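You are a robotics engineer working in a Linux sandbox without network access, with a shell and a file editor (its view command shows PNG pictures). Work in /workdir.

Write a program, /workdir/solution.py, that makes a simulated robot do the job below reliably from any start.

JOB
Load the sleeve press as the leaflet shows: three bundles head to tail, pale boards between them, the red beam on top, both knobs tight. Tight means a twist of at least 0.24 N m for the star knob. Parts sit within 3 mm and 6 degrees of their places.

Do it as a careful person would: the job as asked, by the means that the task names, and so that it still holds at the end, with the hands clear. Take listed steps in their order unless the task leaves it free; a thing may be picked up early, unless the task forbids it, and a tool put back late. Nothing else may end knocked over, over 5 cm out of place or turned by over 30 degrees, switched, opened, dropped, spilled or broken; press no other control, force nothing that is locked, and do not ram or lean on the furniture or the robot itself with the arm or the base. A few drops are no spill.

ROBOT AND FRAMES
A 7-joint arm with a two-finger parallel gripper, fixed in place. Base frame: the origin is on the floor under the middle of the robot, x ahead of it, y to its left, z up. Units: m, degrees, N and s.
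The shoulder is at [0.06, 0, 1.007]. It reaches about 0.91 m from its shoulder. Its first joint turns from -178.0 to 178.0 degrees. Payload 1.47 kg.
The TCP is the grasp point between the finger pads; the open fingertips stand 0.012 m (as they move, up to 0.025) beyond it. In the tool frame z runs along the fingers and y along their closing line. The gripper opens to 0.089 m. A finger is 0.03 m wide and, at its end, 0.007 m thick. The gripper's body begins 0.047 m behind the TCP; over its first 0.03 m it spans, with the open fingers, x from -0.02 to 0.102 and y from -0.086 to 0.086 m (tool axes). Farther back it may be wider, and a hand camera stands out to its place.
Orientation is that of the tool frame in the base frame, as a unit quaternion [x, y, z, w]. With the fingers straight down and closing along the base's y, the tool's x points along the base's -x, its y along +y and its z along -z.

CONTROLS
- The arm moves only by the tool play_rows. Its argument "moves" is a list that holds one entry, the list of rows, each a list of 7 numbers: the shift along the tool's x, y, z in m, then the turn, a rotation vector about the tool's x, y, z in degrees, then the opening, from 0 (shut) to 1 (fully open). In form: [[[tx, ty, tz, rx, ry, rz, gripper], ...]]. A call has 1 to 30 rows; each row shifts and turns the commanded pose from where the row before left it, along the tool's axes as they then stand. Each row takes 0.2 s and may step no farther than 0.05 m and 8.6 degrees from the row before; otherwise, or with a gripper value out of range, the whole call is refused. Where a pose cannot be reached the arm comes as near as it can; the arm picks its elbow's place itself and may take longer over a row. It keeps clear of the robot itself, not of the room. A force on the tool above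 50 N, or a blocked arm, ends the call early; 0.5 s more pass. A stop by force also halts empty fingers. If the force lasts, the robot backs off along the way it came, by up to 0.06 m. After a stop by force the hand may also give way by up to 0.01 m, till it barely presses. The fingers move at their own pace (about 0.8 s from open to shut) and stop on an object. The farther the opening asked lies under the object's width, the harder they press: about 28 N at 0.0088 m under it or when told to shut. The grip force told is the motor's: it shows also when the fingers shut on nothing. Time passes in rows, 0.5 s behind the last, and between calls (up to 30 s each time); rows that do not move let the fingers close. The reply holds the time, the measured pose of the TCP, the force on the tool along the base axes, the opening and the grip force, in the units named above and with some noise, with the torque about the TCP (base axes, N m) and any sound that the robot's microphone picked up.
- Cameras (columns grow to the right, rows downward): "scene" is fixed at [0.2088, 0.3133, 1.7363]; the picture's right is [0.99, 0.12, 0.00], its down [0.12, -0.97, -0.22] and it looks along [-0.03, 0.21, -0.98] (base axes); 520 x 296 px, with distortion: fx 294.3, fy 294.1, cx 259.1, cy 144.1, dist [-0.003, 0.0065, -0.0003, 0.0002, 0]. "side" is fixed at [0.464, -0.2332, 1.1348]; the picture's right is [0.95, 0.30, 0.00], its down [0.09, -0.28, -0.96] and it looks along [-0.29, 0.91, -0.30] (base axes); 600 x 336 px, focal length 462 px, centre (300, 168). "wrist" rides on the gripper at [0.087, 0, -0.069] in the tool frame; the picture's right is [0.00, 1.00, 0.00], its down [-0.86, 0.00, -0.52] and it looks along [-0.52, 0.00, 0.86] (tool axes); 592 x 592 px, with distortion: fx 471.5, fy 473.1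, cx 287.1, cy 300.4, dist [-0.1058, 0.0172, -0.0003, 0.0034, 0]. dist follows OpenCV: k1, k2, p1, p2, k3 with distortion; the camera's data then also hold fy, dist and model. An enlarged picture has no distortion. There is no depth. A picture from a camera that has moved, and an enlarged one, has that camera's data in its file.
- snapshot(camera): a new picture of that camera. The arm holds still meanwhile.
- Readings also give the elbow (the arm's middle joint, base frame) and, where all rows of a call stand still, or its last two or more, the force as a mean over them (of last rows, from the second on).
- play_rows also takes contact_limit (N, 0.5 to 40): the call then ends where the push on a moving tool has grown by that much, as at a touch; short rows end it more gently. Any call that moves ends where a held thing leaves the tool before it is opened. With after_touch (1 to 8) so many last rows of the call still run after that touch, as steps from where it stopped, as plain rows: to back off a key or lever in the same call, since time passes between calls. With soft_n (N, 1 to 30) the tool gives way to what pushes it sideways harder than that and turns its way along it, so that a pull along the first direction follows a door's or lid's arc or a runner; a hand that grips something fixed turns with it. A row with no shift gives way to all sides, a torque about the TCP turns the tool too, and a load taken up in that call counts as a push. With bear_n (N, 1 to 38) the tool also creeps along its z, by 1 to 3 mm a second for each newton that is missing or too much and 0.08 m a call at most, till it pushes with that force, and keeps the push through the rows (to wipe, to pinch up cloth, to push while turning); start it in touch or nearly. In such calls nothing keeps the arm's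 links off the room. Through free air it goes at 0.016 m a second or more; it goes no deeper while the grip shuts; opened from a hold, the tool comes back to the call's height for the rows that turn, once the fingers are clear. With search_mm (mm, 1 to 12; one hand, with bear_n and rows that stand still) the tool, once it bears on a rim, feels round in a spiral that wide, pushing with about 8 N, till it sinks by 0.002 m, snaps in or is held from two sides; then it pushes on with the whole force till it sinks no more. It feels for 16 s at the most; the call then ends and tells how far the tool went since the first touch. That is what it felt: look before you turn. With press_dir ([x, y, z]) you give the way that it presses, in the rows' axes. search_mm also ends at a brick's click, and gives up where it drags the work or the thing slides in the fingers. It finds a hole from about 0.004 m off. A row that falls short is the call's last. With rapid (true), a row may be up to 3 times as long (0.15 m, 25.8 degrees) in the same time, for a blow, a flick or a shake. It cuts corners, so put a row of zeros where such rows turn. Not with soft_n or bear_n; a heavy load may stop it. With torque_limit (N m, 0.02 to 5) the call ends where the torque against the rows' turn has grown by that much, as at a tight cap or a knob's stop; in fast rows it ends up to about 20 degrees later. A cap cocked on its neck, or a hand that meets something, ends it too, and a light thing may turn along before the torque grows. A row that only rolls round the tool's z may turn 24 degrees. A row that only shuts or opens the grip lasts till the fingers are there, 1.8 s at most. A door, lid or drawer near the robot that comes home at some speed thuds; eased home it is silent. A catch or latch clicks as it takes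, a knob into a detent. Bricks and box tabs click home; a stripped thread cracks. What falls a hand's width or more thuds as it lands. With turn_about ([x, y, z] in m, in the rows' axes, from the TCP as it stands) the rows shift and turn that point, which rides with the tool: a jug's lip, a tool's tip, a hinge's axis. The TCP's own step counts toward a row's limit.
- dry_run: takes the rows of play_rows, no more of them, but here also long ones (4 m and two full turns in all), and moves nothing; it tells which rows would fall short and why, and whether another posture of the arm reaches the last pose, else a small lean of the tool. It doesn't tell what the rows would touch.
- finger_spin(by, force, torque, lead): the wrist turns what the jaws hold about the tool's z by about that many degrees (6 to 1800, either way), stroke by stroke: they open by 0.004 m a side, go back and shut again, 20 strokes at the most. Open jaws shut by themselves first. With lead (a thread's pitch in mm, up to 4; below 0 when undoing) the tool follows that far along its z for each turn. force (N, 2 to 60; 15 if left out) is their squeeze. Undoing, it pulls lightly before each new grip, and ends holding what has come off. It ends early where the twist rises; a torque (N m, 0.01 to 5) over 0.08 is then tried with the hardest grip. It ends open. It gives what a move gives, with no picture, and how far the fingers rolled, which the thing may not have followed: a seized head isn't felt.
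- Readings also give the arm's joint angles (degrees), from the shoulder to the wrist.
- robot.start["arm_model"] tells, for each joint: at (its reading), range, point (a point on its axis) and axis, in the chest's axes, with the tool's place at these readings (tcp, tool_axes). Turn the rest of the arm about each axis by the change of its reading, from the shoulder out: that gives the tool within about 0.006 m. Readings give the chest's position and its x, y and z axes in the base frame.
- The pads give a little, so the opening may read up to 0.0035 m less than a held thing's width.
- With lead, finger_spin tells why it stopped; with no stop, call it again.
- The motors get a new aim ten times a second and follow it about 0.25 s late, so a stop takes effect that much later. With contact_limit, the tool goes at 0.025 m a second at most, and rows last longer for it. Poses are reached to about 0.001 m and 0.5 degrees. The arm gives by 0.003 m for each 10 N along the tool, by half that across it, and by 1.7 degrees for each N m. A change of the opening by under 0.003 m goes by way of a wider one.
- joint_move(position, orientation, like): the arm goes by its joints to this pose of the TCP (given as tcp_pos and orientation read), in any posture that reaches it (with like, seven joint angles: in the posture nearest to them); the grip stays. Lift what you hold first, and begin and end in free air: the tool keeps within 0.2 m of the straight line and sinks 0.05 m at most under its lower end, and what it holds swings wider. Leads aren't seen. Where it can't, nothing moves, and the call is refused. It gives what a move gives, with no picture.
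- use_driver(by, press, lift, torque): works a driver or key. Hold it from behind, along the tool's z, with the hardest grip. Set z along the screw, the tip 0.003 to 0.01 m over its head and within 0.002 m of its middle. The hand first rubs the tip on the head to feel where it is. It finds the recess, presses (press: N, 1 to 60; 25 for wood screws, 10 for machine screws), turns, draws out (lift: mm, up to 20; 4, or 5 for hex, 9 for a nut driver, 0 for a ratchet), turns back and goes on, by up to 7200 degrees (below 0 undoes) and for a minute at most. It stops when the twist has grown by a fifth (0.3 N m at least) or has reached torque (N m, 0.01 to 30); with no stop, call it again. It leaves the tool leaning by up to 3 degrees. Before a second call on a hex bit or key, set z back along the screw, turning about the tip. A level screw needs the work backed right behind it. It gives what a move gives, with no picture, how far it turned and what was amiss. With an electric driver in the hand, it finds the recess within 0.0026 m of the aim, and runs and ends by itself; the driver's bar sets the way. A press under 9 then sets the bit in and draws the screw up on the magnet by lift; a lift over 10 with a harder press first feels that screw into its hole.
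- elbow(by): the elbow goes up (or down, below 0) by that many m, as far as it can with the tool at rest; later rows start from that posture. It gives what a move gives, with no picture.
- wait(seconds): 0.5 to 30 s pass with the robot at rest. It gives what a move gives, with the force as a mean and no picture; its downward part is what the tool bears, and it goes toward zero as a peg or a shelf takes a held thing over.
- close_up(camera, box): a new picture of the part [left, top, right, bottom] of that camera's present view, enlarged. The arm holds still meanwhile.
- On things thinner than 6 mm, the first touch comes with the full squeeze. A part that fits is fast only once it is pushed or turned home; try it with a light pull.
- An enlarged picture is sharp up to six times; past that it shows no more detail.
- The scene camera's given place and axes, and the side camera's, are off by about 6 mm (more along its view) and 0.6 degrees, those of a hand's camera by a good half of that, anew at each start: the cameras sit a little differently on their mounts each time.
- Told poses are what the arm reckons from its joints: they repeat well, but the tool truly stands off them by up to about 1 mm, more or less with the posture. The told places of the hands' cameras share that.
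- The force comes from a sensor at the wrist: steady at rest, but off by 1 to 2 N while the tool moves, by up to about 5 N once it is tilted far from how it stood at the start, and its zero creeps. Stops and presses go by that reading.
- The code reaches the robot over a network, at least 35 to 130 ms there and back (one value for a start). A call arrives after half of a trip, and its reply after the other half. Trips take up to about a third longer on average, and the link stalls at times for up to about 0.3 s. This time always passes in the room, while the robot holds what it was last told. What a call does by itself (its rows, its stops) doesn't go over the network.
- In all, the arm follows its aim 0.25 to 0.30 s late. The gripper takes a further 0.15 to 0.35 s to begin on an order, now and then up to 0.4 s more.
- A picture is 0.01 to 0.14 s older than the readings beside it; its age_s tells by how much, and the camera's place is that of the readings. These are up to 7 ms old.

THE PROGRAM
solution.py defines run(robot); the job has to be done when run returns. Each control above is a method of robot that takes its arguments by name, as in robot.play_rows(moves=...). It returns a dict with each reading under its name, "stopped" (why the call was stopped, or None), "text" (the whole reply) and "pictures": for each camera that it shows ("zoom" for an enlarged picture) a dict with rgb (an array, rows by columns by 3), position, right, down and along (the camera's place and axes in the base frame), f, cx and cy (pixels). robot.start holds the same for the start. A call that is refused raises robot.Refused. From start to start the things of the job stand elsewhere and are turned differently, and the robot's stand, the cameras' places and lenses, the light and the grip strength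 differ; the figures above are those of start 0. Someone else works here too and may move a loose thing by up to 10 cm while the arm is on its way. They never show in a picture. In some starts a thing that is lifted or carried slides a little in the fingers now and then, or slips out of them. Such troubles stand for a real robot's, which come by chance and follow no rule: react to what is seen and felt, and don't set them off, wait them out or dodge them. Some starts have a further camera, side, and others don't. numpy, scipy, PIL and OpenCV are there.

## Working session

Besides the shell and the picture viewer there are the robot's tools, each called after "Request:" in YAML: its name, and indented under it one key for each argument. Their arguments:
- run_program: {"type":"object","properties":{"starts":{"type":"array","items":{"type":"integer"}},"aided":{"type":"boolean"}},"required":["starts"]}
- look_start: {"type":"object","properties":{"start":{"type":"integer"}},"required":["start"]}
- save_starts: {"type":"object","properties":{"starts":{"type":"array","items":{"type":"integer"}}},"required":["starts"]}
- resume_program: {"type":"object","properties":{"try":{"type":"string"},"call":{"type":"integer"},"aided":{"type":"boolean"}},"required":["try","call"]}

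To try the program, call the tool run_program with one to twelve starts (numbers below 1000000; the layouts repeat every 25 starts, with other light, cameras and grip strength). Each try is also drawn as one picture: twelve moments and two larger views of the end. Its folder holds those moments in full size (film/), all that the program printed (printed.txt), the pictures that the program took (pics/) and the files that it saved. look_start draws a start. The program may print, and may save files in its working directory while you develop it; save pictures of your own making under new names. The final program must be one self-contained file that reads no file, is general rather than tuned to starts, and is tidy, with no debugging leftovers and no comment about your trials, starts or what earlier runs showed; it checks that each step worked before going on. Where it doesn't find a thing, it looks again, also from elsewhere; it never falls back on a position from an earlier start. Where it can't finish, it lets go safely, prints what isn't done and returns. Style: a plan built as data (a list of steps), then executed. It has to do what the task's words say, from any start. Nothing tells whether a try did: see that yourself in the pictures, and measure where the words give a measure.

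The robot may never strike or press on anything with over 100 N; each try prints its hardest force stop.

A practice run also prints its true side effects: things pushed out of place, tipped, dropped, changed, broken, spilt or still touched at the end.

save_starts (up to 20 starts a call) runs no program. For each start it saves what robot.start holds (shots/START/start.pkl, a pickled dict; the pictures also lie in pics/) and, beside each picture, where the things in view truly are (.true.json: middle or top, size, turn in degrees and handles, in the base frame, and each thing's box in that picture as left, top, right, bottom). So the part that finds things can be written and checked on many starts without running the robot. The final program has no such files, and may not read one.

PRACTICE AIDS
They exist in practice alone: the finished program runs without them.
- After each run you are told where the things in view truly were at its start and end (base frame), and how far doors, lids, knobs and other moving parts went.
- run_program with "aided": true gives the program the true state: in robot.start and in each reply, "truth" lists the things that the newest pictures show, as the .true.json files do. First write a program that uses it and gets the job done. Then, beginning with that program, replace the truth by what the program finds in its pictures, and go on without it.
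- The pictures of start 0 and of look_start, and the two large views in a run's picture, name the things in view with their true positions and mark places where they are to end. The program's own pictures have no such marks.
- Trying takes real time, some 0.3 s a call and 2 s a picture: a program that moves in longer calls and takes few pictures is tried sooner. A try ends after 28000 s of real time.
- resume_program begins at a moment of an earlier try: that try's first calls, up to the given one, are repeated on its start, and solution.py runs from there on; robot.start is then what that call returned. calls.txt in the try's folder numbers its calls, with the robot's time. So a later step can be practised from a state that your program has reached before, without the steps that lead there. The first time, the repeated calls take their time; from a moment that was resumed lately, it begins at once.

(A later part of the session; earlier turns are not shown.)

Request:
run_program:
  starts: [1001,1002,1003,1005,1012,1013]
  aided: true

```text
start 1001: the program crashed; ended at 771 s after 398 calls; force stops 0; side effects: none; picture: runs/029_start1001/film.png
truly, at the start (base frame, m): yellow strapped bundle middle [0.437, 0.51, 0.762], turned -87.0 degrees; pale pressing board middle [0.605, 0.582, 0.767], turned 0.0 degrees; yellow strapped bundle middle [0.437, 0.32, 0.762], turned -92.0 degrees; pale pressing board middle [0.605, 0.497, 0.767], turned 0.0 degrees; yellow strapped bundle middle [0.437, 0.13, 0.762], turned -86.0 degrees; red beam middle [0.605, 0.145, 0.77], turned 0.0 degrees; star knob middle [0.548, 0.043, 0.762], turned -24.0 degrees; star knob middle [0.651, 0.048, 0.762], turned -136.0 degrees
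truly, at the end (base frame, m): yellow strapped bundle middle [0.585, 0.32, 0.808], turned 90.0 degrees; pale pressing board middle [0.585, 0.321, 0.823], turned 90.0 degrees; yellow strapped bundle middle [0.586, 0.321, 0.778], turned -90.0 degrees; pale pressing board middle [0.585, 0.321, 0.793], turned 90.0 degrees; yellow strapped bundle middle [0.586, 0.321, 0.839], turned -90.0 degrees; red beam middle [0.545, 0.135, 0.815], turned 80.0 degrees; star knob middle [0.539, -0.041, 0.75], turned -90.0 degrees; star knob middle [0.651, 0.048, 0.762], turned -136.0 degrees; iron press bed middle [0.585, 0.32, 0.816], turned -90.0 degrees; press kit board middle [0.555, 0.32, 0.751], turned -90.0 degrees
lay the first bundle, wide end to the right: injected drop of the bundle
lay the first board: injected drop of the board
lay the second bundle, wide end to the left: injected drop of the bundle
lay the second board: injected drop of the board
lay the red beam: injected drop of the beam
lay the red beam: no beam was found
Traceback (most recent call last):
  File "solution.py", line 1532, in run
    if not carry_out(job, *step):
           ~~~~~~~~~^^^^^^^^^^^^
  File "solution.py", line 1607, in carry_out
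    _p('=====',name); return _co(job,name,*a)
                             ~~~^^^^^^^^^^^^^
  File "solution.py", line 1522, in carry_out
    action(job, *arguments)
    ~~~~~~^^^^^^^^^^^^^^^^^
  File "solution.py", line 1418, in stack_up
    self.add_layer()
    ~~~~~~~~~~~~~~^^
  File "solution.py", line 1403, in add_layer
    place = self.fetch(kind, places)
  File "solution.py", line 1372, in fetch
    self.make_way([top for part in parts for top in self.covering(part) or [part]])
    ~~~~~~~~~~~~~^^^^^^^^^^^^^^^^^^^^^^^^^^^^^^^^^^^^^^^^^^^^^^^^^^^^^^^^^^^^^^^^^^
  File "solution.py", line 1349, in make_way
    layers, part = len(self.stack), next(filter(self.plan_shift, parts), None)
                                    ~~~~^^^^^^^^^^^^^^^^^^^^^^^^^^^^^^^^^^^^^^
  File "solution.py", line 1580, in _w
    r=f(self,*a,**k); _p('>',name,show(self,r,*a)); return r
  File "solution.py", line 1004, in plan_shift
    shapes = GRIPS[part.kind] * self.lies_flat(part) + ROUGH_GRIPS[part.kind]
             ~~~~~~~~~~~~~~~~~^~~~~~~~~~~~~~~~~~~~~~
TypeError: can't multiply sequence by non-int of type 'numpy.bool'

start 1002: the program crashed; ended at 436 s after 245 calls; force stops 0; side effects: none; picture: runs/029_start1002/film.png
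truly, at the start (base frame, m): yellow strapped bundle middle [0.387, 0.51, 0.762], turned -87.0 degrees; pale pressing board middle [0.555, 0.582, 0.767], turned 0.0 degrees; yellow strapped bundle middle [0.417, 0.33, 0.762], turned -110.0 degrees; pale pressing board middle [0.555, 0.497, 0.767], turned 0.0 degrees; yellow strapped bundle middle [0.387, 0.13, 0.762], turned -86.0 degrees; red beam middle [0.555, 0.145, 0.77], turned 0.0 degrees; star knob middle [0.505, 0.06, 0.762], turned -90.0 degrees; star knob middle [0.579, 0.055, 0.762], turned -57.0 degrees
truly, at the end (base frame, m): yellow strapped bundle middle [0.535, 0.32, 0.778], turned -90.0 degrees; pale pressing board middle [0.534, 0.321, 0.823], turned -90.0 degrees; yellow strapped bundle middle [0.535, 0.32, 0.808], turned 90.0 degrees; pale pressing board middle [0.535, 0.321, 0.793], turned 90.0 degrees; yellow strapped bundle middle [0.414, 0.155, 0.762], turned -85.0 degrees; red beam middle [0.555, 0.145, 0.77], turned 0.0 degrees; star knob middle [0.505, 0.06, 0.762], turned -90.0 degrees; star knob middle [0.579, 0.055, 0.762], turned -57.0 degrees; iron press bed middle [0.535, 0.32, 0.816], turned -90.0 degrees; press leaflet middle [0.849, 0.273, 0.873], turned -98.0 degrees; press kit board middle [0.505, 0.32, 0.751], turned -90.0 degrees
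lay the second bundle, wide end to the left: injected drop of the bundle
lay the second board: injected drop of the board
lay the third bundle, wide end to the right: injected drop of the bundle
Traceback (most recent call last):
  File "solution.py", line 1532, in run
    if not carry_out(job, *step):
           ~~~~~~~~~^^^^^^^^^^^^
  File "solution.py", line 1607, in carry_out
    _p('=====',name); return _co(job,name,*a)
                             ~~~^^^^^^^^^^^^^
  File "solution.py", line 1522, in carry_out
    action(job, *arguments)
    ~~~~~~^^^^^^^^^^^^^^^^^
  File "solution.py", line 1418, in stack_up
    self.add_layer()
    ~~~~~~~~~~~~~~^^
  File "solution.py", line 1403, in add_layer
    place = self.fetch(kind, places)
  File "solution.py", line 1372, in fetch
    self.make_way([top for part in parts for top in self.covering(part) or [part]])
    ~~~~~~~~~~~~~^^^^^^^^^^^^^^^^^^^^^^^^^^^^^^^^^^^^^^^^^^^^^^^^^^^^^^^^^^^^^^^^^^
  File "solution.py", line 1349, in make_way
    layers, part = len(self.stack), next(filter(self.plan_shift, parts), None)
                                    ~~~~^^^^^^^^^^^^^^^^^^^^^^^^^^^^^^^^^^^^^^
  File "solution.py", line 1580, in _w
    r=f(self,*a,**k); _p('>',name,show(self,r,*a)); return r
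  File "solution.py", line 1004, in plan_shift
    shapes = GRIPS[part.kind] * self.lies_flat(part) + ROUGH_GRIPS[part.kind]
             ~~~~~~~~~~~~~~~~~^~~~~~~~~~~~~~~~~~~~~~
TypeError: can't multiply sequence by non-int of type 'numpy.bool'

start 1003: the program ran to its end; ended at 691 s after 403 calls; force stops 1, the hardest at 50 N; side effects: none; picture: runs/029_start1003/film.png
truly, at the start (base frame, m): yellow strapped bundle middle [-0.016, 0.564, 0.762], turned -42.0 degrees; pale pressing board middle [0.052, 0.733, 0.767], turned 45.0 degrees; yellow strapped bundle middle [0.14, 0.441, 0.762], turned -80.0 degrees; pale pressing board middle [0.112, 0.673, 0.767], turned 45.0 degrees; yellow strapped bundle middle [0.252, 0.295, 0.762], turned -41.0 degrees; red beam middle [0.361, 0.424, 0.77], turned 45.0 degrees; star knob middle [0.409, 0.332, 0.762], turned -103.0 degrees; star knob middle [0.445, 0.389, 0.762], turned -45.0 degrees; iron press bed middle [0.223, 0.534, 0.816], turned -45.0 degrees; press kit board middle [0.202, 0.513, 0.751], turned -45.0 degrees
truly, at the end (base frame, m): yellow strapped bundle middle [0.221, 0.534, 0.808], turned 136.0 degrees; pale pressing board middle [0.221, 0.534, 0.823], turned 136.0 degrees; yellow strapped bundle middle [0.221, 0.535, 0.778], turned -44.0 degrees; pale pressing board middle [0.221, 0.534, 0.793], turned 136.0 degrees; yellow strapped bundle middle [0.22, 0.534, 0.838], turned -44.0 degrees; red beam middle [0.22, 0.535, 0.856], turned 136.0 degrees; star knob middle [0.153, 0.599, 0.882], turned -75.0 degrees; star knob middle [0.262, 0.289, 0.762], turned 98.0 degrees; iron press bed middle [0.22, 0.534, 0.816], turned -44.0 degrees; press kit board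 middle [0.201, 0.513, 0.751], turned -45.0 degrees
lay the first bundle, wide end to the right: injected drop of the bundle
lay the first board: injected drop of the board
lay the second board: injected drop of the board
lay the third bundle, wide end to the right: injected drop of the bundle
set a knob on the left rod: injected drop of the knob
set a knob on the right rod: joint_move was refused: it found no way there; nothing moved
set a knob on the right rod: joint_move was refused: it found no way there; nothing moved
set a knob on the right rod: joint_move was refused: it found no way there; nothing moved
set a knob on the right rod: joint_move was refused: it found no way there; nothing moved
set a knob on the right rod: joint_move was refused: it found no way there; nothing moved
Not done: set a knob on the right rod; take the hand away

start 1005: the program crashed; ended at 222 s after 125 calls; force stops 1, the hardest at 60 N; side effects: none; picture: runs/029_start1005/film.png
truly, at the start (base frame, m): yellow strapped bundle middle [0.09, 0.528, 0.762], turned -42.0 degrees; pale pressing board middle [0.158, 0.698, 0.767], turned 45.0 degrees; yellow strapped bundle middle [0.228, 0.416, 0.762], turned -71.0 degrees; pale pressing board middle [0.218, 0.638, 0.767], turned 45.0 degrees; yellow strapped bundle middle [0.359, 0.26, 0.762], turned -41.0 degrees; red beam middle [0.467, 0.389, 0.77], turned 45.0 degrees; star knob middle [0.491, 0.293, 0.762], turned -45.0 degrees; star knob middle [0.552, 0.354, 0.762], turned -45.0 degrees; press kit board middle [0.308, 0.477, 0.751], turned -45.0 degrees; iron press bed middle [0.329, 0.499, 0.816], turned -45.0 degrees
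truly, at the end (base frame, m): yellow strapped bundle middle [0.329, 0.499, 0.778], turned -45.0 degrees; pale pressing board middle [0.158, 0.698, 0.767], turned 45.0 degrees; yellow strapped bundle middle [0.216, 0.414, 0.762], turned -46.0 degrees; pale pressing board middle [0.324, 0.565, 0.786], turned 78.0 degrees; yellow strapped bundle middle [0.359, 0.26, 0.762], turned -41.0 degrees; red beam middle [0.467, 0.389, 0.77], turned 45.0 degrees; star knob middle [0.491, 0.293, 0.762], turned -45.0 degrees; star knob middle [0.552, 0.354, 0.762], turned -45.0 degrees; iron press bed middle [0.329, 0.499, 0.816], turned -45.0 degrees; press leaflet middle [0.604, 0.613, 0.873], turned -49.0 degrees; press kit board middle [0.308, 0.477, 0.751], turned -45.0 degrees
lay the first board: injected drop of the board
lay the first board: the arm was stopped: stopped in row 2: the force on the tool passed its limit at 60 N (the readings are from after the stop); the commanded pose is now the measured one
Traceback (most recent call last):
  File "solution.py", line 1532, in run
    if not carry_out(job, *step):
           ~~~~~~~~~^^^^^^^^^^^^
  File "solution.py", line 1607, in carry_out
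    _p('=====',name); return _co(job,name,*a)
                             ~~~^^^^^^^^^^^^^
  File "solution.py", line 1522, in carry_out
    action(job, *arguments)
    ~~~~~~^^^^^^^^^^^^^^^^^
  File "solution.py", line 1418, in stack_up
    self.add_layer()
    ~~~~~~~~~~~~~~^^
  File "solution.py", line 1403, in add_layer
    place = self.fetch(kind, places)
  File "solution.py", line 1372, in fetch
    self.make_way([top for part in parts for top in self.covering(part) or [part]])
    ~~~~~~~~~~~~~^^^^^^^^^^^^^^^^^^^^^^^^^^^^^^^^^^^^^^^^^^^^^^^^^^^^^^^^^^^^^^^^^^
  File "solution.py", line 1349, in make_way
    layers, part = len(self.stack), next(filter(self.plan_shift, parts), None)
                                    ~~~~^^^^^^^^^^^^^^^^^^^^^^^^^^^^^^^^^^^^^^
  File "solution.py", line 1580, in _w
    r=f(self,*a,**k); _p('>',name,show(self,r,*a)); return r
  File "solution.py", line 1004, in plan_shift
    shapes = GRIPS[part.kind] * self.lies_flat(part) + ROUGH_GRIPS[part.kind]
             ~~~~~~~~~~~~~~~~~^~~~~~~~~~~~~~~~~~~~~~
TypeError: can't multiply sequence by non-int of type 'numpy.bool'

start 1012: the program crashed; ended at 283 s after 169 calls; force stops 0; side effects: none; picture: runs/029_start1012/film.png
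truly, at the start (base frame, m): yellow strapped bundle middle [0.054, 0.564, 0.762], turned -42.0 degrees; pale pressing board middle [0.122, 0.733, 0.767], turned 45.0 degrees; yellow strapped bundle middle [0.202, 0.416, 0.762], turned 10.0 degrees; pale pressing board middle [0.182, 0.673, 0.767], turned 45.0 degrees; yellow strapped bundle middle [0.323, 0.295, 0.762], turned -41.0 degrees; red beam middle [0.431, 0.424, 0.77], turned 45.0 degrees; star knob middle [0.44, 0.322, 0.762], turned 111.0 degrees; star knob middle [0.497, 0.4, 0.762], turned -111.0 degrees; iron press bed middle [0.293, 0.534, 0.816], turned -45.0 degrees; press kit board middle [0.272, 0.513, 0.751], turned -45.0 degrees
truly, at the end (base frame, m): yellow strapped bundle middle [0.294, 0.534, 0.778], turned -45.0 degrees; pale pressing board middle [0.122, 0.733, 0.767], turned 45.0 degrees; yellow strapped bundle middle [0.196, 0.487, 0.785], turned 45.0 degrees; pale pressing board middle [0.293, 0.535, 0.793], turned 135.0 degrees; yellow strapped bundle middle [0.323, 0.295, 0.762], turned -41.0 degrees; red beam middle [0.431, 0.424, 0.77], turned 45.0 degrees; star knob middle [0.44, 0.322, 0.762], turned 111.0 degrees; star knob middle [0.497, 0.4, 0.762], turned -111.0 degrees; iron press bed middle [0.293, 0.534, 0.816], turned -45.0 degrees; press kit board middle [0.272, 0.513, 0.751], turned -45.0 degrees; press leaflet middle [0.392, 0.827, 0.873], turned -41.0 degrees
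lay the first bundle, wide end to the right: injected drop of the bundle
lay the first bundle, wide end to the right: the part slipped out of the fingers
lay the second bundle, wide end to the left: injected drop of the bundle
Traceback (most recent call last):
  File "solution.py", line 1532, in run
    if not carry_out(job, *step):
           ~~~~~~~~~^^^^^^^^^^^^
  File "solution.py", line 1607, in carry_out
    _p('=====',name); return _co(job,name,*a)
                             ~~~^^^^^^^^^^^^^
  File "solution.py", line 1522, in carry_out
    action(job, *arguments)
    ~~~~~~^^^^^^^^^^^^^^^^^
  File "solution.py", line 1418, in stack_up
    self.add_layer()
    ~~~~~~~~~~~~~~^^
  File "solution.py", line 1403, in add_layer
    place = self.fetch(kind, places)
  File "solution.py", line 1372, in fetch
    self.make_way([top for part in parts for top in self.covering(part) or [part]])
    ~~~~~~~~~~~~~^^^^^^^^^^^^^^^^^^^^^^^^^^^^^^^^^^^^^^^^^^^^^^^^^^^^^^^^^^^^^^^^^^
  File "solution.py", line 1349, in make_way
    layers, part = len(self.stack), next(filter(self.plan_shift, parts), None)
                                    ~~~~^^^^^^^^^^^^^^^^^^^^^^^^^^^^^^^^^^^^^^
  File "solution.py", line 1580, in _w
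    r=f(self,*a,**k); _p('>',name,show(self,r,*a)); return r
  File "solution.py", line 1004, in plan_shift
    shapes = GRIPS[part.kind] * self.lies_flat(part) + ROUGH_GRIPS[part.kind]
             ~~~~~~~~~~~~~~~~~^~~~~~~~~~~~~~~~~~~~~~
TypeError: can't multiply sequence by non-int of type 'numpy.bool'

start 1013: the program crashed; ended at 185 s after 114 calls; force stops 0; side effects: none; picture: runs/029_start1013/film.png
truly, at the start (base frame, m): yellow strapped bundle middle [0.019, 0.599, 0.762], turned -42.0 degrees; pale pressing board middle [0.087, 0.769, 0.767], turned 45.0 degrees; yellow strapped bundle middle [0.153, 0.465, 0.762], turned -47.0 degrees; pale pressing board middle [0.147, 0.709, 0.767], turned 45.0 degrees; yellow strapped bundle middle [0.288, 0.33, 0.762], turned -41.0 degrees; red beam middle [0.396, 0.46, 0.77], turned 45.0 degrees; star knob middle [0.435, 0.37, 0.762], turned -118.0 degrees; star knob middle [0.481, 0.424, 0.762], turned -45.0 degrees; iron press bed middle [0.258, 0.569, 0.816], turned -45.0 degrees; press kit board middle [0.237, 0.548, 0.751], turned -45.0 degrees; press leaflet middle [0.533, 0.709, 0.873], turned -39.0 degrees
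truly, at the end (base frame, m): yellow strapped bundle middle [0.086, 0.584, 0.762], turned -35.0 degrees; pale pressing board middle [0.087, 0.769, 0.767], turned 45.0 degrees; yellow strapped bundle middle [0.259, 0.569, 0.778], turned -45.0 degrees; pale pressing board middle [0.239, 0.638, 0.787], turned 87.0 degrees; yellow strapped bundle middle [0.288, 0.33, 0.762], turned -41.0 degrees; red beam middle [0.396, 0.46, 0.77], turned 45.0 degrees; star knob middle [0.435, 0.37, 0.762], turned -118.0 degrees; star knob middle [0.481, 0.424, 0.762], turned -45.0 degrees; iron press bed middle [0.258, 0.569, 0.816], turned -45.0 degrees; press kit board middle [0.237, 0.548, 0.751], turned -45.0 degrees; press leaflet middle [0.533, 0.709, 0.873], turned -39.0 degrees
lay the first bundle, wide end to the right: injected drop of the bundle
lay the first board: injected drop of the board
Traceback (most recent call last):
  File "solution.py", line 1532, in run
    if not carry_out(job, *step):
           ~~~~~~~~~^^^^^^^^^^^^
  File "solution.py", line 1607, in carry_out
    _p('=====',name); return _co(job,name,*a)
                             ~~~^^^^^^^^^^^^^
  File "solution.py", line 1522, in carry_out
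    action(job, *arguments)
    ~~~~~~^^^^^^^^^^^^^^^^^
  File "solution.py", line 1418, in stack_up
    self.add_layer()
    ~~~~~~~~~~~~~~^^
  File "solution.py", line 1403, in add_layer
    place = self.fetch(kind, places)
  File "solution.py", line 1372, in fetch
    self.make_way([top for part in parts for top in self.covering(part) or [part]])
    ~~~~~~~~~~~~~^^^^^^^^^^^^^^^^^^^^^^^^^^^^^^^^^^^^^^^^^^^^^^^^^^^^^^^^^^^^^^^^^^
  File "solution.py", line 1349, in make_way
    layers, part = len(self.stack), next(filter(self.plan_shift, parts), None)
                                    ~~~~^^^^^^^^^^^^^^^^^^^^^^^^^^^^^^^^^^^^^^
  File "solution.py", line 1580, in _w
    r=f(self,*a,**k); _p('>',name,show(self,r,*a)); return r
  File "solution.py", line 1004, in plan_shift
    shapes = GRIPS[part.kind] * self.lies_flat(part) + ROUGH_GRIPS[part.kind]
             ~~~~~~~~~~~~~~~~~^~~~~~~~~~~~~~~~~~~~~~
TypeError: can't multiply sequence by non-int of type 'numpy.bool'
```

```bash
cd /workdir; ls; wc -l src/*.py; ls runs | tail -20
```

```text
V.py
build.sh
dbg.py
dv.py
exp.py
fv.py
inject.py
lay.py
lib0.py
lib1.py
mkexp.py
mkinj.sh
mont.py
pics
proto1.py
runs
shots
show.sh
sm.py
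solution.py
src
src_bak1
src_bak2
src_bak3
start0
t1.py
t10.py
t11.py
t12.py
t13.py
t14.py
t15.py
t16.py
t17.py
t18.py
t19.py
t2.py
t20.py
t21.py
t3.py
t4.py
t5.py
t6.py
t7.py
t8.py
t9.py
vw.py
   87 src/a_geo.py
   94 src/b_parts.py
  290 src/c_vision.py
  193 src/d_arm.py
  365 src/e_bench.py
  507 src/f_job.py
 1536 total
027_start1003
027_start1005
027_start1009
027_start1012
027_start1013
027_start1021
028_start1001
028_start1002
028_start1003
028_start1005
028_start1009
028_start1012
028_start1013
028_start1021
029_start1001
029_start1002
029_start1003
029_start1005
029_start1012
029_start1013
```

```bash
cd /workdir; cat src/a_geo.py src/b_parts.py
```

```text
"""Load the sleeve press: bundle, board, bundle, board, bundle, beam, two knobs.

Lengths are in metres and angles in degrees. Poses are 4x4 matrices in the base frame. The press
frame has its origin in the middle of the bed's top face, x to the right as the leaflet shows it
and y away from the robot. A part's frame has its origin in the middle of its top face and x along
its length (on a bundle, towards the wide end).
"""
import re
from dataclasses import dataclass
from functools import cache, partial
from itertools import islice, product

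import cv2
import numpy as np
from scipy.ndimage import gaussian_filter1d
from scipy.optimize import least_squares
from scipy.spatial.transform import Rotation

# ---------------------------------------------------------------------------------- geometry

UP = np.array([0.0, 0.0, 1.0])


def wrap(angle, period=360):
    return (angle + period / 2) % period - period / 2


def spin(axis, angle):
    return Rotation.from_euler(axis, angle, degrees=True).as_matrix()


def frame(axes=np.eye(3), origin=(0, 0, 0)):
    pose = np.eye(4)
    pose[:3, :3], pose[:3, 3] = axes, origin
    return pose


def level(origin, yaw=0.0):
    return frame(spin("z", yaw), origin)


def nudge(change):
    """The pose for a shift and a rotation vector."""
    return frame(Rotation.from_rotvec(change[3:], degrees=True).as_matrix(), change[:3])


def step_between(a, b):
    """The shift and the rotation vector, in a's axes, that lead from a to b."""
    step = inverse(a) @ b
    return np.r_[step[:3, 3], Rotation.from_matrix(step[:3, :3]).as_rotvec(degrees=True)]


def shifted(pose, shift):
    return frame(pose[:3, :3], pose[:3, 3] + shift)


def carry(pose, points):
    return np.asarray(points, float) @ pose[:3, :3].T + pose[:3, 3]


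def inverse(pose):
    return np.linalg.inv(pose)


def yaw_of(pose):
    return np.degrees(np.arctan2(pose[1, 0], pose[0, 0]))


def slant_of(pose):
    return np.degrees(np.arccos(np.clip(pose[2, 2], -1, 1)))


def gap(a, b):
    """The level distance between two poses."""
    return np.hypot(*(a[:2, 3] - b[:2, 3]))


def twist(a, b):
    return np.linalg.norm(step_between(a, b)[3:])


def fingertip(opening):
    """How far the fingertips stand beyond the TCP."""
    return np.interp(opening, [0, 0.018, 0.04, 0.055, 0.071, 0.089],
                     [0.0245, 0.0253, 0.024, 0.0222, 0.0185, 0.0123])


# ------------------------------------------------------------------------------------- parts

# Weights of red, green and blue by which a face is brighter than what lies round it.
GREY, BLACK, BROWN, RED = (-1, 0, 1), (-0.8, -0.4, 0.9), (1, -1, 0), (0.7, -0.7, 0)
PALE, WHITE, NOT_YELLOW = (0.6, 0.4, 0), (0, 0.4, 0.6), (0, 0, 0.6)
SIDE, END, MARK = range(3)      # what an edge belongs to; marks are straps and holes for the rods


@dataclass(frozen=True, eq=False)
class Kind:
    """The shape of a thing. A row of edges holds a point of the top face's border, its outward
    normal, the colour weights, how far down the side face has the top's colour, and its group."""
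    name: str
    size: tuple
    period: float        # the turn after which it looks the same
    grain: float         # the step in which it is searched for
    edges: np.ndarray
    width: float = 0.0   # between the finger pads, at its middle
    solids: tuple = ()   # the corners of the convex pieces that it is made of
    taper: float = 0.0   # how the width grows along its length


def border(corners, colour, side=0.0, spacing=0.004, z=0.0):
    """Edge rows along a line through the corners, with the face to its left."""
    rows = []
    for a, b in zip(np.array(corners[:-1]), np.array(corners[1:])):
        length = np.linalg.norm(b - a)
        count = max(1, round(length / spacing))
        normal = np.array([b[1] - a[1], a[0] - b[0]]) / length
        group = END if abs(normal[0]) > 0.7 else SIDE
        rows += [[*(a + (b - a) * (k + 0.5) / count), z, *normal, 0, *colour, side, group]
                 for k in range(count)]
    return np.array(rows)


def marks(*borders):
    rows = np.vstack(borders)
    return np.c_[rows[:, :-1], np.full(len(rows), MARK)]


def oblong(length, width, colour, side=0.0, narrow=None, z=0.0):
    x, wide, slim = length / 2, width / 2, (narrow or width) / 2
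    return np.r_[border([(-x, -slim), (x, -wide)], colour, side, 0.004, z),
                 border([(x, wide), (-x, slim)], colour, side, 0.004, z),
                 border([(x, -wide), (x, wide)], colour, side, 0.002, z),
                 border([(-x, slim), (-x, -slim)], colour, side, 0.002, z)]


def disc(x, radius, count):
    turn = np.linspace(0, 2 * np.pi, count + 1)
    return border(np.c_[x + radius * np.cos(turn), radius * np.sin(turn)], PALE)


def hole(x, radius, count):
    return disc(x, radius, count) * [1, 1, 1, -1, -1, 1, 1, 1, 1, 1, 1]


def star(radius, depth, lobes, side):
    turn = np.linspace(0, 2 * np.pi, 8 * lobes + 1)
    reach = radius - depth * (1 - np.cos(lobes * turn)) / 2
    return border(np.c_[reach * np.cos(turn), reach * np.sin(turn)], BLACK, side)


def slab(length, width, height, narrow=None):
    return np.array([(x, side * y / 2, z) for x, y in ((-length / 2, narrow or width), (length / 2, width))
                     for side in (-1, 1) for z in (0, -height)])


def drum(radius, top, bottom):
    return np.array([(radius * np.cos(turn), radius * np.sin(turn), z)
                     for turn in np.arange(16) * np.pi / 8 for z in (top, bottom)])


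ROD_X, ROD_HEIGHT, PITCH = 0.094, 0.111, 0.00125
PLAIN_TIP = 0.008         # how far a knob slips onto a rod before the thread takes
ROD_HOLES = marks(hole(ROD_X, 0.0055, 8), hole(-ROD_X, 0.0055, 8))
STRAP = marks(border([(0.0138, 0.018), (0.0138, -0.018)], NOT_YELLOW, spacing=0.002),
              border([(-0.012, -0.018), (-0.012, 0.018)], NOT_YELLOW, spacing=0.002))

KIT = Kind("kit board", (0.620, 0.340, 0.012), 180, 0.006, oblong(0.620, 0.340, BROWN))
BED = Kind("press bed", (0.230, 0.084, 0.016), 180, 0.002, oblong(0.230, 0.084, GREY, z=-0.0015))
ROD = Kind("rod", (0.008, 0.008, ROD_HEIGHT), 1, 0.0002, np.r_[disc(0, 0.003, 24), disc(0, 0.0041, 24)])
BUNDLE = Kind("bundle", (0.150, 0.057, 0.020), 360, 0.002,
              np.r_[oblong(0.1512, 0.0565, WHITE, narrow=0.0262), STRAP], 0.046,
              (slab(0.151, 0.057, 0.020, narrow=0.027),), 0.2)
BOARD = Kind("board", (0.220, 0.056, 0.010), 180, 0.002,
             np.r_[oblong(0.2205, 0.0562, PALE), ROD_HOLES], 0.056, (slab(0.220, 0.056, 0.010),))
BEAM = Kind("beam", (0.220, 0.040, 0.016), 180, 0.002,
            np.r_[oblong(0.2205, 0.0404, RED, 0.016), ROD_HOLES], 0.040, (slab(0.220, 0.040, 0.016),))
KNOB = Kind("knob", (0.036, 0.036, 0.021), 360 / 7, 0.001,
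            np.r_[star(0.0183, 0.0035, 7, 0.013), hole(0, 0.0043, 16)], 0.036,
            (drum(0.0168, 0, -0.013), drum(0.010, -0.013, -0.021)))
```

```bash
cd /workdir; cat src/c_vision.py
```

```text
# ------------------------------------------------------------------------------------ vision


class View:
    """A picture with its camera. mount is the camera's true pose within the told one."""

    def __init__(self, picture, mount=np.eye(4)):
        axes = np.column_stack([picture["right"], picture["down"], picture["along"]])
        self.told = frame(Rotation.from_matrix(axes).as_matrix(), picture["position"])
        self.mount = mount
        self.focal = np.array([picture["f"], picture.get("fy", picture["f"])])
        self.centre = np.array([picture["cx"], picture["cy"]])
        self.dist = picture.get("dist", [0] * 5)
        self.rgb = cv2.GaussianBlur(np.float32(picture["rgb"]), (0, 0), 0.7) + 8
        self.clear = np.pad(np.ones(np.array(self.rgb.shape[:2]) - 4, np.float32), 2)

    @property
    def pose(self):
        return self.told @ self.mount

    def project(self, points):
        local = carry(inverse(self.pose), points)
        x, y = np.clip(local[:, :2] / np.maximum(local[:, 2:], 1e-3), -1.3, 1.3).T
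        k1, k2, p1, p2, k3 = self.dist
        r = x * x + y * y
        swell = 1 + r * (k1 + r * (k2 + r * k3))
        return self.centre + self.focal * np.c_[x * swell + 2 * p1 * x * y + p2 * (r + 2 * x * x),
                                                y * swell + 2 * p2 * x * y + p1 * (r + 2 * y * y)]

    def distance_to(self, pose):
        return np.linalg.norm((self.pose - pose)[:3, 3])

    def slid_to(self, pose, z):
        """The pose shifted along the line of sight, where a fit is least certain, to that height."""
        sight = pose[:3, 3] - self.pose[:3, 3]
        return shifted(pose, sight * (z - pose[2, 3]) / sight[2])

    def fill(self, picture, corners, value):
        """Paints the convex body that has these corners."""
        cv2.fillConvexPoly(picture, cv2.convexHull(np.int32(np.rint(self.project(corners)))), value)

    def hide_fingers(self, tool, opening):
        tip = fingertip(opening)
        for side in (-1, 1):
            corners = [(x, side * (opening / 2 + y), z)
                       for z, thick in ((tip + 0.001, 0.009), (-0.01, 0.028), (-0.04, 0.045))
                       for x in (-0.017, 0.017) for y in (-0.0005, thick)]
            self.fill(self.clear, carry(tool, corners), 0)

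    def sample(self, pixels):
        """The colours at a grid of pixels, and which of them show the room."""
        pixels = np.float32(pixels)
        return (cv2.remap(self.rgb, pixels, None, cv2.INTER_LINEAR, borderMode=cv2.BORDER_REPLICATE),
                cv2.remap(self.clear, pixels, None, cv2.INTER_NEAREST) > 0.5)

    def from_above(self, pose, half, step):
        """The logarithm of the colours on a square of the pose's xy plane; rows run along y."""
        ticks = np.arange(-half, half + 1) * step
        grid = np.stack([*np.meshgrid(ticks, ticks), np.zeros((len(ticks),) * 2)], -1)
        rgb, clear = self.sample(self.project(carry(pose, grid.reshape(-1, 3))).reshape(*grid.shape[:2], 2))
        return np.log(rgb), clear


@dataclass
class Edges:
    """The points of a border that are in view, each with the nearest edge in the picture."""
    view: View
    points: np.ndarray
    groups: np.ndarray
    pixels: np.ndarray
    normals: np.ndarray
    found: np.ndarray

    def misses(self, pose):
        apart = self.view.project(carry(pose, self.points)) - self.pixels
        return np.sum(apart * self.normals, 1) * self.found

    def match(self, pose, tolerance):
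        """The share of the points that fit: on the sides, and on the ends or the marks as well."""
        fits = self.found & (abs(self.misses(pose)) < tolerance)
        sides, ends, marked = (fits[self.groups == group].sum() / max(np.sum(self.groups == group), least)
                               for group, least in ((SIDE, 10), (END, 10), (MARK, 8)))
        return min(sides, max(ends, marked))


def all_misses(borders, pose):
    return np.concatenate([edges.misses(pose) for edges in borders])


def find_edges(view, kind, pose, reach):
    """Searches across the border, up to reach pixels either way."""
    points, outward, colour, side, groups = np.split(kind.edges, [3, 6, 9, 10], axis=1)
    pixels = view.project(carry(pose, points))
    along = view.project(carry(pose, points + 1e-4 * np.cross(UP, outward))) - pixels
    along /= np.linalg.norm(along, axis=1, keepdims=True) + 1e-12
    normals = np.c_[-along[:, 1], along[:, 0]]
    side_shown = np.sum((view.project(carry(pose, points - side * UP)) - pixels) * normals, 1)
    points = points - side * UP * (side_shown[:, None] > 0)
    pixels = view.project(carry(pose, points))
    steps = np.arange(-reach - 4, reach + 4.1, 0.25)
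    lines = pixels[:, None] + steps[:, None] * normals[:, None]
    rgb, clear = view.sample(lines)
    rgb = (rgb + view.sample(lines + along[:, None])[0] + view.sample(lines - along[:, None])[0]) / 3
    fall = -10 * gaussian_filter1d(rgb, 3, axis=1, order=1) / gaussian_filter1d(rgb, 16, axis=1)
    fall = np.sum(fall * colour[:, None], 2) * clear
    peaks = (fall >= np.roll(fall, 1, 1)) & (fall > np.roll(fall, -1, 1)) & (abs(steps) <= reach)
    strength = peaks * fall
    best = np.arange(len(points)), np.argmax(strength * (1 - 0.6 * abs(steps) / reach), 1)
    keep = clear[:, abs(steps) <= 3].all(1) & ((side_shown < 8) | (kind is KNOB))
    return Edges(view, points[keep], groups[keep, 0], lines[best][keep], normals[keep],
                 strength[best][keep] > 0.04)


def solve(misses, start, scale, weight):
    """Least squares that forgives misses far above scale and holds each unknown near zero."""
    def residuals(x):
        ratio = misses(x) / scale
        return np.r_[weight * scale * np.sign(ratio) * np.sqrt(np.log1p(ratio ** 2)), x]
    return least_squares(residuals, start, max_nfev=25).x


@dataclass
class Sighting:
    """A fitted pose, the share of the border that is in view, and the share of that which fits."""
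    pose: np.ndarray
    seen: float
    match: float

    @property
    def sure(self):
        return self.seen > 0.25 and self.match > 0.6

    @property
    def merit(self):
        return self.match + self.seen / 4


# How far a fit may be expected to shift and turn a thing, along and about its own axes.
LYING = np.array([0.01, 0.01, 0.004, 0.3, 1, 8])
HELD = np.array([0.01, 0.002, 0.004, 0.1, 4, 4])
FALLEN = np.array([0.01, 0.01, 0.015, 10, 6, 8])


def fit(views, kind, guess, spread=LYING, reaches=(12, 6, 3, 3)):
    """Moves the thing from the guess till its border lies on the edges in the pictures."""
    tolerance = max(1.7, min(0.0008 * view.focal[0] / view.distance_to(guess) for view in views))
    change = np.zeros(6)
    for reach in np.maximum(reaches, np.ceil(1.5 * tolerance)):
        borders = [find_edges(view, kind, guess @ nudge(change * spread), reach) for view in views]
        borders = [edges for edges in borders if len(edges.points) > len(kind.edges) / 5]
        if not borders:
            return Sighting(guess, 0, 0)
        change = solve(lambda c: all_misses(borders, guess @ nudge(c * spread)), change, reach / 3, 0.4)
    pose = guess @ nudge(change * spread)
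    matches = sorted(edges.match(pose, tolerance) for edges in borders)
    return Sighting(pose, max(len(edges.points) for edges in borders) / len(kind.edges), np.mean(matches[-2:]))


def candidates(view, kind, centre, radius, count):
    """The level poses round centre at which the thing's border shows the most contrast."""
    step = kind.grain
    half, margin = round(radius / step), round(np.hypot(*kind.size[:2]) / 2 / step) + 8
    colours, clear = view.from_above(level(centre), half + margin, step)
    edges = kind.edges[np.linspace(0, len(kind.edges) - 1, 48).astype(int)]
    planes = {tuple(weights): np.where(clear, colours @ np.float32(weights), np.nan)
              for weights in edges[:, 6:9]}
    size = 2 * half + 1
    best, yaws = np.zeros((size, size)), np.zeros((size, size))
    for yaw in np.arange(0, kind.period, np.degrees(4 * step / kind.size[0])):
        turn = spin("z", yaw)
        total, seen = np.zeros((2, size, size), np.float32)
        for edge in edges:
            inner, outer = (np.rint(turn @ (edge[:3] + edge[3:6] * by) / step).astype(int) + margin
                            for by in (-1.7 * step, 1.7 * step + edge[9] / 5))
            plane = planes[tuple(edge[6:9])]
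            contrast = (plane[inner[1]:, inner[0]:][:size, :size]
                        - plane[outer[1]:, outer[0]:][:size, :size])
            total += np.fmax(np.minimum(contrast / 0.3, 1), 0)
            seen += ~np.isnan(contrast)
        score = total / np.maximum(seen, 0.7 * len(edges))
        yaws[score > best] = yaw
        best = np.maximum(best, score)
    found = []
    while len(found) < count and best.max() > 0.45:
        row, column = np.unravel_index(best.argmax(), best.shape)
        found.append(level(centre + step * np.array([column - half, row - half, 0]), yaws[row, column]))
        cv2.circle(best, (int(column), int(row)), 14, 0, -1)
    return found


def detect(view, kind, centre, radius, count=1):
    """The things of that kind that lie round centre, the clearest first."""
    fits = [fit([view], kind, pose) for pose in candidates(view, kind, centre, radius, count + 2)]
    return sorted((s for s in fits if s.sure), key=lambda s: -s.merit)


def calibrate(borders, press):
    """Fits the wrist camera's mount and the press to its borders as seen in several views.
    Returns the mount, the press and the mean miss in pixels."""
    spread = np.array([0.005, 0.005, 0.005, 0.5, 0.5, 0.5, 0.02, 0.02, 5])

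    def poses(x):
        change = x * spread
        return nudge(change[:6]), press @ level((*change[6:8], 0), change[8])

    def misses(x):
        mount, pose = poses(x)
        for edges in borders:
            edges.view.mount = mount
        return all_misses(borders, pose)

    x = solve(misses, solve(misses, np.zeros(9), 20, 0.3), 2, 0.3)
    return *poses(x), np.mean(abs(misses(x)))


class Remainder:
    """What a view shows beside the kit board, the table and the known bodies. Its weights are 1
    where there is something else, -1 where there is nothing, and 0 where that can't be told."""

    def __init__(self, view, kit, table, bodies):
        self.view = view
        red, green, blue = np.moveaxis(np.log(view.rgb), 2, 0)
        on_kit, on_table, hidden = (self.area(outlines) for outlines in ([kit], [table], bodies))
        shown = on_table & (view.clear > 0.5) & ~self.grown(hidden)
        unlike = np.full(red.shape, np.inf)
        for ground in (on_kit, on_table & ~on_kit):
            if np.any(ground & shown):
                warm, cold, light = (c - np.median(c[ground & shown]) for c in (red - green, blue - green, red))
                apart = np.sqrt(warm ** 2 + cold ** 2 + np.maximum(abs(light + 0.1) / 2 - 0.25, 0) ** 2)
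                unlike = np.where(self.grown(ground), np.minimum(unlike, apart), unlike)
        self.weights = np.float32(np.clip((unlike - 0.14) / 0.06, -1, 1) * shown)

    def area(self, outlines):
        picture = np.zeros(self.view.clear.shape, np.uint8)
        for corners in outlines:
            self.view.fill(picture, corners, 1)
        return picture > 0

    @staticmethod
    def grown(area):
        return cv2.dilate(np.uint8(area), np.ones((5, 5))) > 0

    def at(self, points):
        return cv2.remap(self.weights, np.float32(self.view.project(points))[:, None], None,
                         cv2.INTER_LINEAR).ravel()

    def under(self, kind, pose):
        """The sum of the weights within the thing's silhouette, and the sum of their sizes."""
        hulls = [cv2.convexHull(np.float32(self.view.project(carry(pose, solid)))) for solid in kind.solids]
        left, top, width, height = cv2.boundingRect(np.vstack(hulls))
        left, top = max(left, 0), max(top, 0)
        weights = self.weights[top:top + height + 1, left:left + width + 1]
        if not weights.size:
            return np.zeros(2)
        inside = np.zeros(weights.shape, np.uint8)
        for hull in hulls:
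            cv2.fillConvexPoly(inside, np.int32(16 * (hull - (left, top))), 1, shift=4)
        return np.array([np.sum(inside * weights), np.sum(inside * abs(weights))])


def standing(kind, axes, middle):
    """The pose with these axes in which the thing has its middle over that point and stands on it."""
    pose = frame(axes, middle + axes[:, 2] * kind.size[2] / 2)
    return shifted(pose, (middle[2] - carry(pose, np.vstack(kind.solids))[:, 2].min()) * UP)


def fit_silhouette(remainders, kind, spot):
    """The pose near the spot on the ground, in any way that the thing can lie, in which it covers
    the most of what is unexplained. Returns how much that is, the share of it, and the pose."""
    def pose_of(x):
        axes = Rotation.from_euler("ZX", x[2:], degrees=True).as_matrix()
        return standing(kind, axes, spot + np.r_[x[:2], 0] / 4000)

    def cover(x):
        return sum(remainder.under(kind, pose_of(x)) for remainder in remainders)

    def climb(x, steps):
        best = cover(x)[0]
        for step in steps:
            for change in 2 * [sign * step * row for row in np.eye(4)[:3] for sign in (1, -1)]:
                while (covered := cover(x + change)[0]) > best:
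                    x, best = x + change, covered
        return best, tuple(x)

    rolls = (0, 45, 90, 180) if kind is KNOB else (-50, 0, 50, 90)
    rough = [max(climb(np.array([0, 0, yaw, roll]), [20]) for yaw in range(0, 360, 45)) for roll in rolls]
    x = np.array(max(climb(np.array(x), (10, 5, 2.5)) for _, x in rough)[1])
    covered, shown = cover(x)
    return covered, covered / max(shown, 1), pose_of(x)
```

```bash
cd /workdir; cat src/d_arm.py
```

```text
# --------------------------------------------------------------------------------------- arm

SHOULDER = np.array([0.06, 0.0, 1.007])
FULL_OPENING = 0.0887
REACH = 0.644
CAMERA = np.array([0.087, 0.0, -0.069])


class Setback(Exception):
    """A step didn't go as planned."""


def hand(heading, tilt=0.0):
    """Tool axes for fingers that point down, with the camera towards heading and raised by tilt."""
    return spin("z", heading) @ np.diag([1.0, -1.0, -1.0]) @ spin("y", tilt)


def heading_of(tool):
    return np.degrees(np.arctan2(tool[0, 1], -tool[1, 1]))


def bearing(pose):
    return np.degrees(np.arctan2(pose[1, 3] - SHOULDER[1], pose[0, 3] - SHOULDER[0]))


def roll_of(tool):
    """About how far the last joint is turned."""
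    return wrap(heading_of(tool) - bearing(tool))


def stretch(tool):
    """The distance that upper arm and forearm have to span; the wrist is offset by 0.076 m."""
    span = carry(tool, (0, 0, -0.247)) - SHOULDER
    along = span @ tool[:3, 2]
    return np.hypot(np.sqrt(span @ span - along ** 2) - 0.076, along)


def reachable(tool):
    return stretch(tool) <= REACH and abs(roll_of(tool)) < 160


def drawn_in(tool):
    """The pose itself or, if it is too far out, the nearest one in reach at that height."""
    inward = -0.002 * spin("z", bearing(tool))[:, 0]
    for _ in range(150):
        if stretch(tool) <= REACH + 0.002:
            break
        tool = shifted(tool, inward)
    return tool


def at_height(pose, z):
    return shifted(pose, (z - pose[2, 3]) * UP)


def aimed_at(point, heading, tilt, distance):
    """The tool pose from which the wrist camera sees the point, a little above the fingers."""
    axes = hand(heading, tilt)
    return drawn_in(frame(axes, point - axes @ (CAMERA + distance * spin("y", -24)[:, 2])))


def path(start, goal, step):
    """A straight line, on which the hand turns the way that keeps its last joint in range."""
    turn = wrap(bearing(goal) - bearing(start)) + roll_of(goal) - roll_of(start)
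    lean, lean_at_goal = (spin("z", -heading_of(p)) @ p[:3, :3] for p in (start, goal))
    bend = Rotation.from_matrix(lean.T @ lean_at_goal).as_rotvec(degrees=True)
    shift = goal[:3, 3] - start[:3, 3]
    count = int(max(np.linalg.norm(shift) / step, (abs(turn) + np.linalg.norm(bend)) / 7)) + 1
    return [drawn_in(frame(spin("z", heading_of(start) + turn * part) @ lean
                           @ Rotation.from_rotvec(bend * part, degrees=True).as_matrix(),
                           start[:3, 3] + shift * part))
            for part in np.arange(1, count + 1) / count]


def way_out(tool):
    """The way up along which the fingers slide off what is between them."""
    way = UP - tool[2, 1] * tool[:3, 1]
    return way / np.linalg.norm(way)


@cache
def hand_points(opening):
    """Points on the fingers, and points on the gripper's body, camera and wrist, in the tool frame."""
    def block(xs, ys, zs, spacing=0.006):
        axes = [np.linspace(a, b, int(np.ceil((b - a) / spacing)) + 1) for a, b in (xs, ys, zs)]
        points = np.stack(np.meshgrid(*axes), -1).reshape(-1, 3)
        skin = np.any((points == points.min(0)) | (points == points.max(0)), 1)
        return np.r_[points[skin], points[skin] * [1, -1, 1]]

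    y, tip = opening / 2, fingertip(opening)
    fingers = np.r_[block((-0.015, 0.015), (y, y + 0.007), (tip - 0.01, tip)),
                    block((-0.015, 0.015), (y, y + 0.013), (tip - 0.04, tip - 0.009))]
    body = np.r_[block((-0.015, 0.015), (y, y + 0.022), (tip - 0.052, tip - 0.042)),
                 block((-0.015, 0.015), (y, y + 0.031), (tip - 0.062, tip - 0.053)),
                 block((-0.008, 0.008), (y, y + 0.04), (tip - 0.07, tip - 0.063)),
                 block((-0.008, 0.008), (0.04, 0.057 + 0.66 * y), (tip - 0.082, tip - 0.071)),
                 block((-0.026, 0.038), (0, 0.051), (-0.15, -0.046)),
                 block((-0.055, -0.026), (0, 0.019), (-0.116, -0.077)),
                 block((0.076, 0.1), (0, 0.015), (-0.08, -0.062)),
                 block((0.038, 0.112), (0, 0.015), (-0.1, -0.078)),
                 block((-0.045, 0.045), (0, 0.045), (-0.21, -0.15), 0.015),
                 block((-0.12, 0.08), (0, 0.08), (-0.29, -0.21), 0.02)]
    return fingers, body


class Arm:
    """Moves given as poses, on top of the robot's rows."""

    def __init__(self, robot):
        self.robot = robot
        self.reply = robot.start
        self.aim = self.pose      # the commanded pose, from which the next rows count
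        self.opening = FULL_OPENING

    @property
    def pose(self):
        return frame(Rotation.from_quat(self.reply["orientation"]).as_matrix(), self.reply["tcp_pos"])

    @property
    def width(self):
        return self.reply["grip_width"]

    def do(self, control, **arguments):
        """Calls a control, and returns why it stopped early, if it did."""
        try:
            self.reply = getattr(self.robot, control)(**arguments)
        except self.robot.Refused as refusal:
            raise Setback(f"{control} was refused: {refusal}")
        self.aim = self.pose
        stopped = self.reply["stopped"] or ""
        if "left the tool" in stopped:
            raise Setback("the part slipped out of the fingers")
        return stopped

    def picture(self, camera):
        return self.robot.snapshot(camera=camera)["pictures"][camera]

    def play(self, poses, **limits):
        grip = min(self.opening / FULL_OPENING, 1)
        rows = [[*map(float, step_between(a, b)), float(grip)] for a, b in zip([self.aim, *poses], poses)]
        stopped = self.do("play_rows", moves=[rows], **limits)
        # Taking up only a part of what the arm misses by keeps it from hunting round its aim.
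        missed = step_between(self.pose, poses[-1])
        if not stopped and np.linalg.norm(missed[:3]) < 0.002 and np.linalg.norm(missed[3:]) < 1.5:
            self.aim = self.pose @ nudge(0.6 * missed)
        return stopped

    def move(self, goal, step=0.03):
        """Goes through free air to the goal."""
        for _ in range(6):
            poses = path(self.aim, goal, step)
            stopped = self.play((poses + poses[-1:])[:30])
            if stopped:
                raise Setback(f"the arm was stopped: {stopped}")
            if gap(self.pose, poses[-1]) < 0.005 and twist(self.pose, poses[-1]) < 3:
                return
        raise Setback("a pose was out of reach")

    def settle(self, goal):
        """Goes to the goal as exactly as the arm can."""
        for tolerance in (0.0004, 0.0004, 0.0005, 0.0006, 0.0007):
            self.move(goal)
            if gap(self.pose, goal) < tolerance and twist(self.pose, goal) < 0.4:
                return

    def feel(self, goal, force):
        """Goes slowly towards the goal, and tells whether something was met on the way."""
        poses = path(self.aim, goal, 0.005)
        return bool(self.play((poses + poses[-1:])[:30], contact_limit=force))

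    def grip(self, opening):
        self.opening = opening
        self.play([self.aim] * 2)

    def rise_to(self, height):
        if self.pose[2, 3] < height - 0.005:
            self.move(at_height(self.aim, height), 0.02)

    def unwind(self, height):
        """Puts the elbow back over the line from shoulder to hand, if it has wandered off."""
        if abs(self.reply["joint angles"][2]) > 40:
            self.rise_to(height + 0.06)
            self.do("joint_move", position=self.reply["tcp_pos"], orientation=self.reply["orientation"],
                    like=[float(bearing(self.pose)), 10, 0, 110, 0, 50, float(-roll_of(self.pose))])

    def travel(self, goal, height):
        """Goes up to the height, across, and down to the goal."""
        height = max(height, min(self.pose[2, 3], goal[2, 3]))
        self.rise_to(height)
        if goal[2, 3] < height - 0.005:
            self.move(at_height(goal, height))
        self.move(goal)
```

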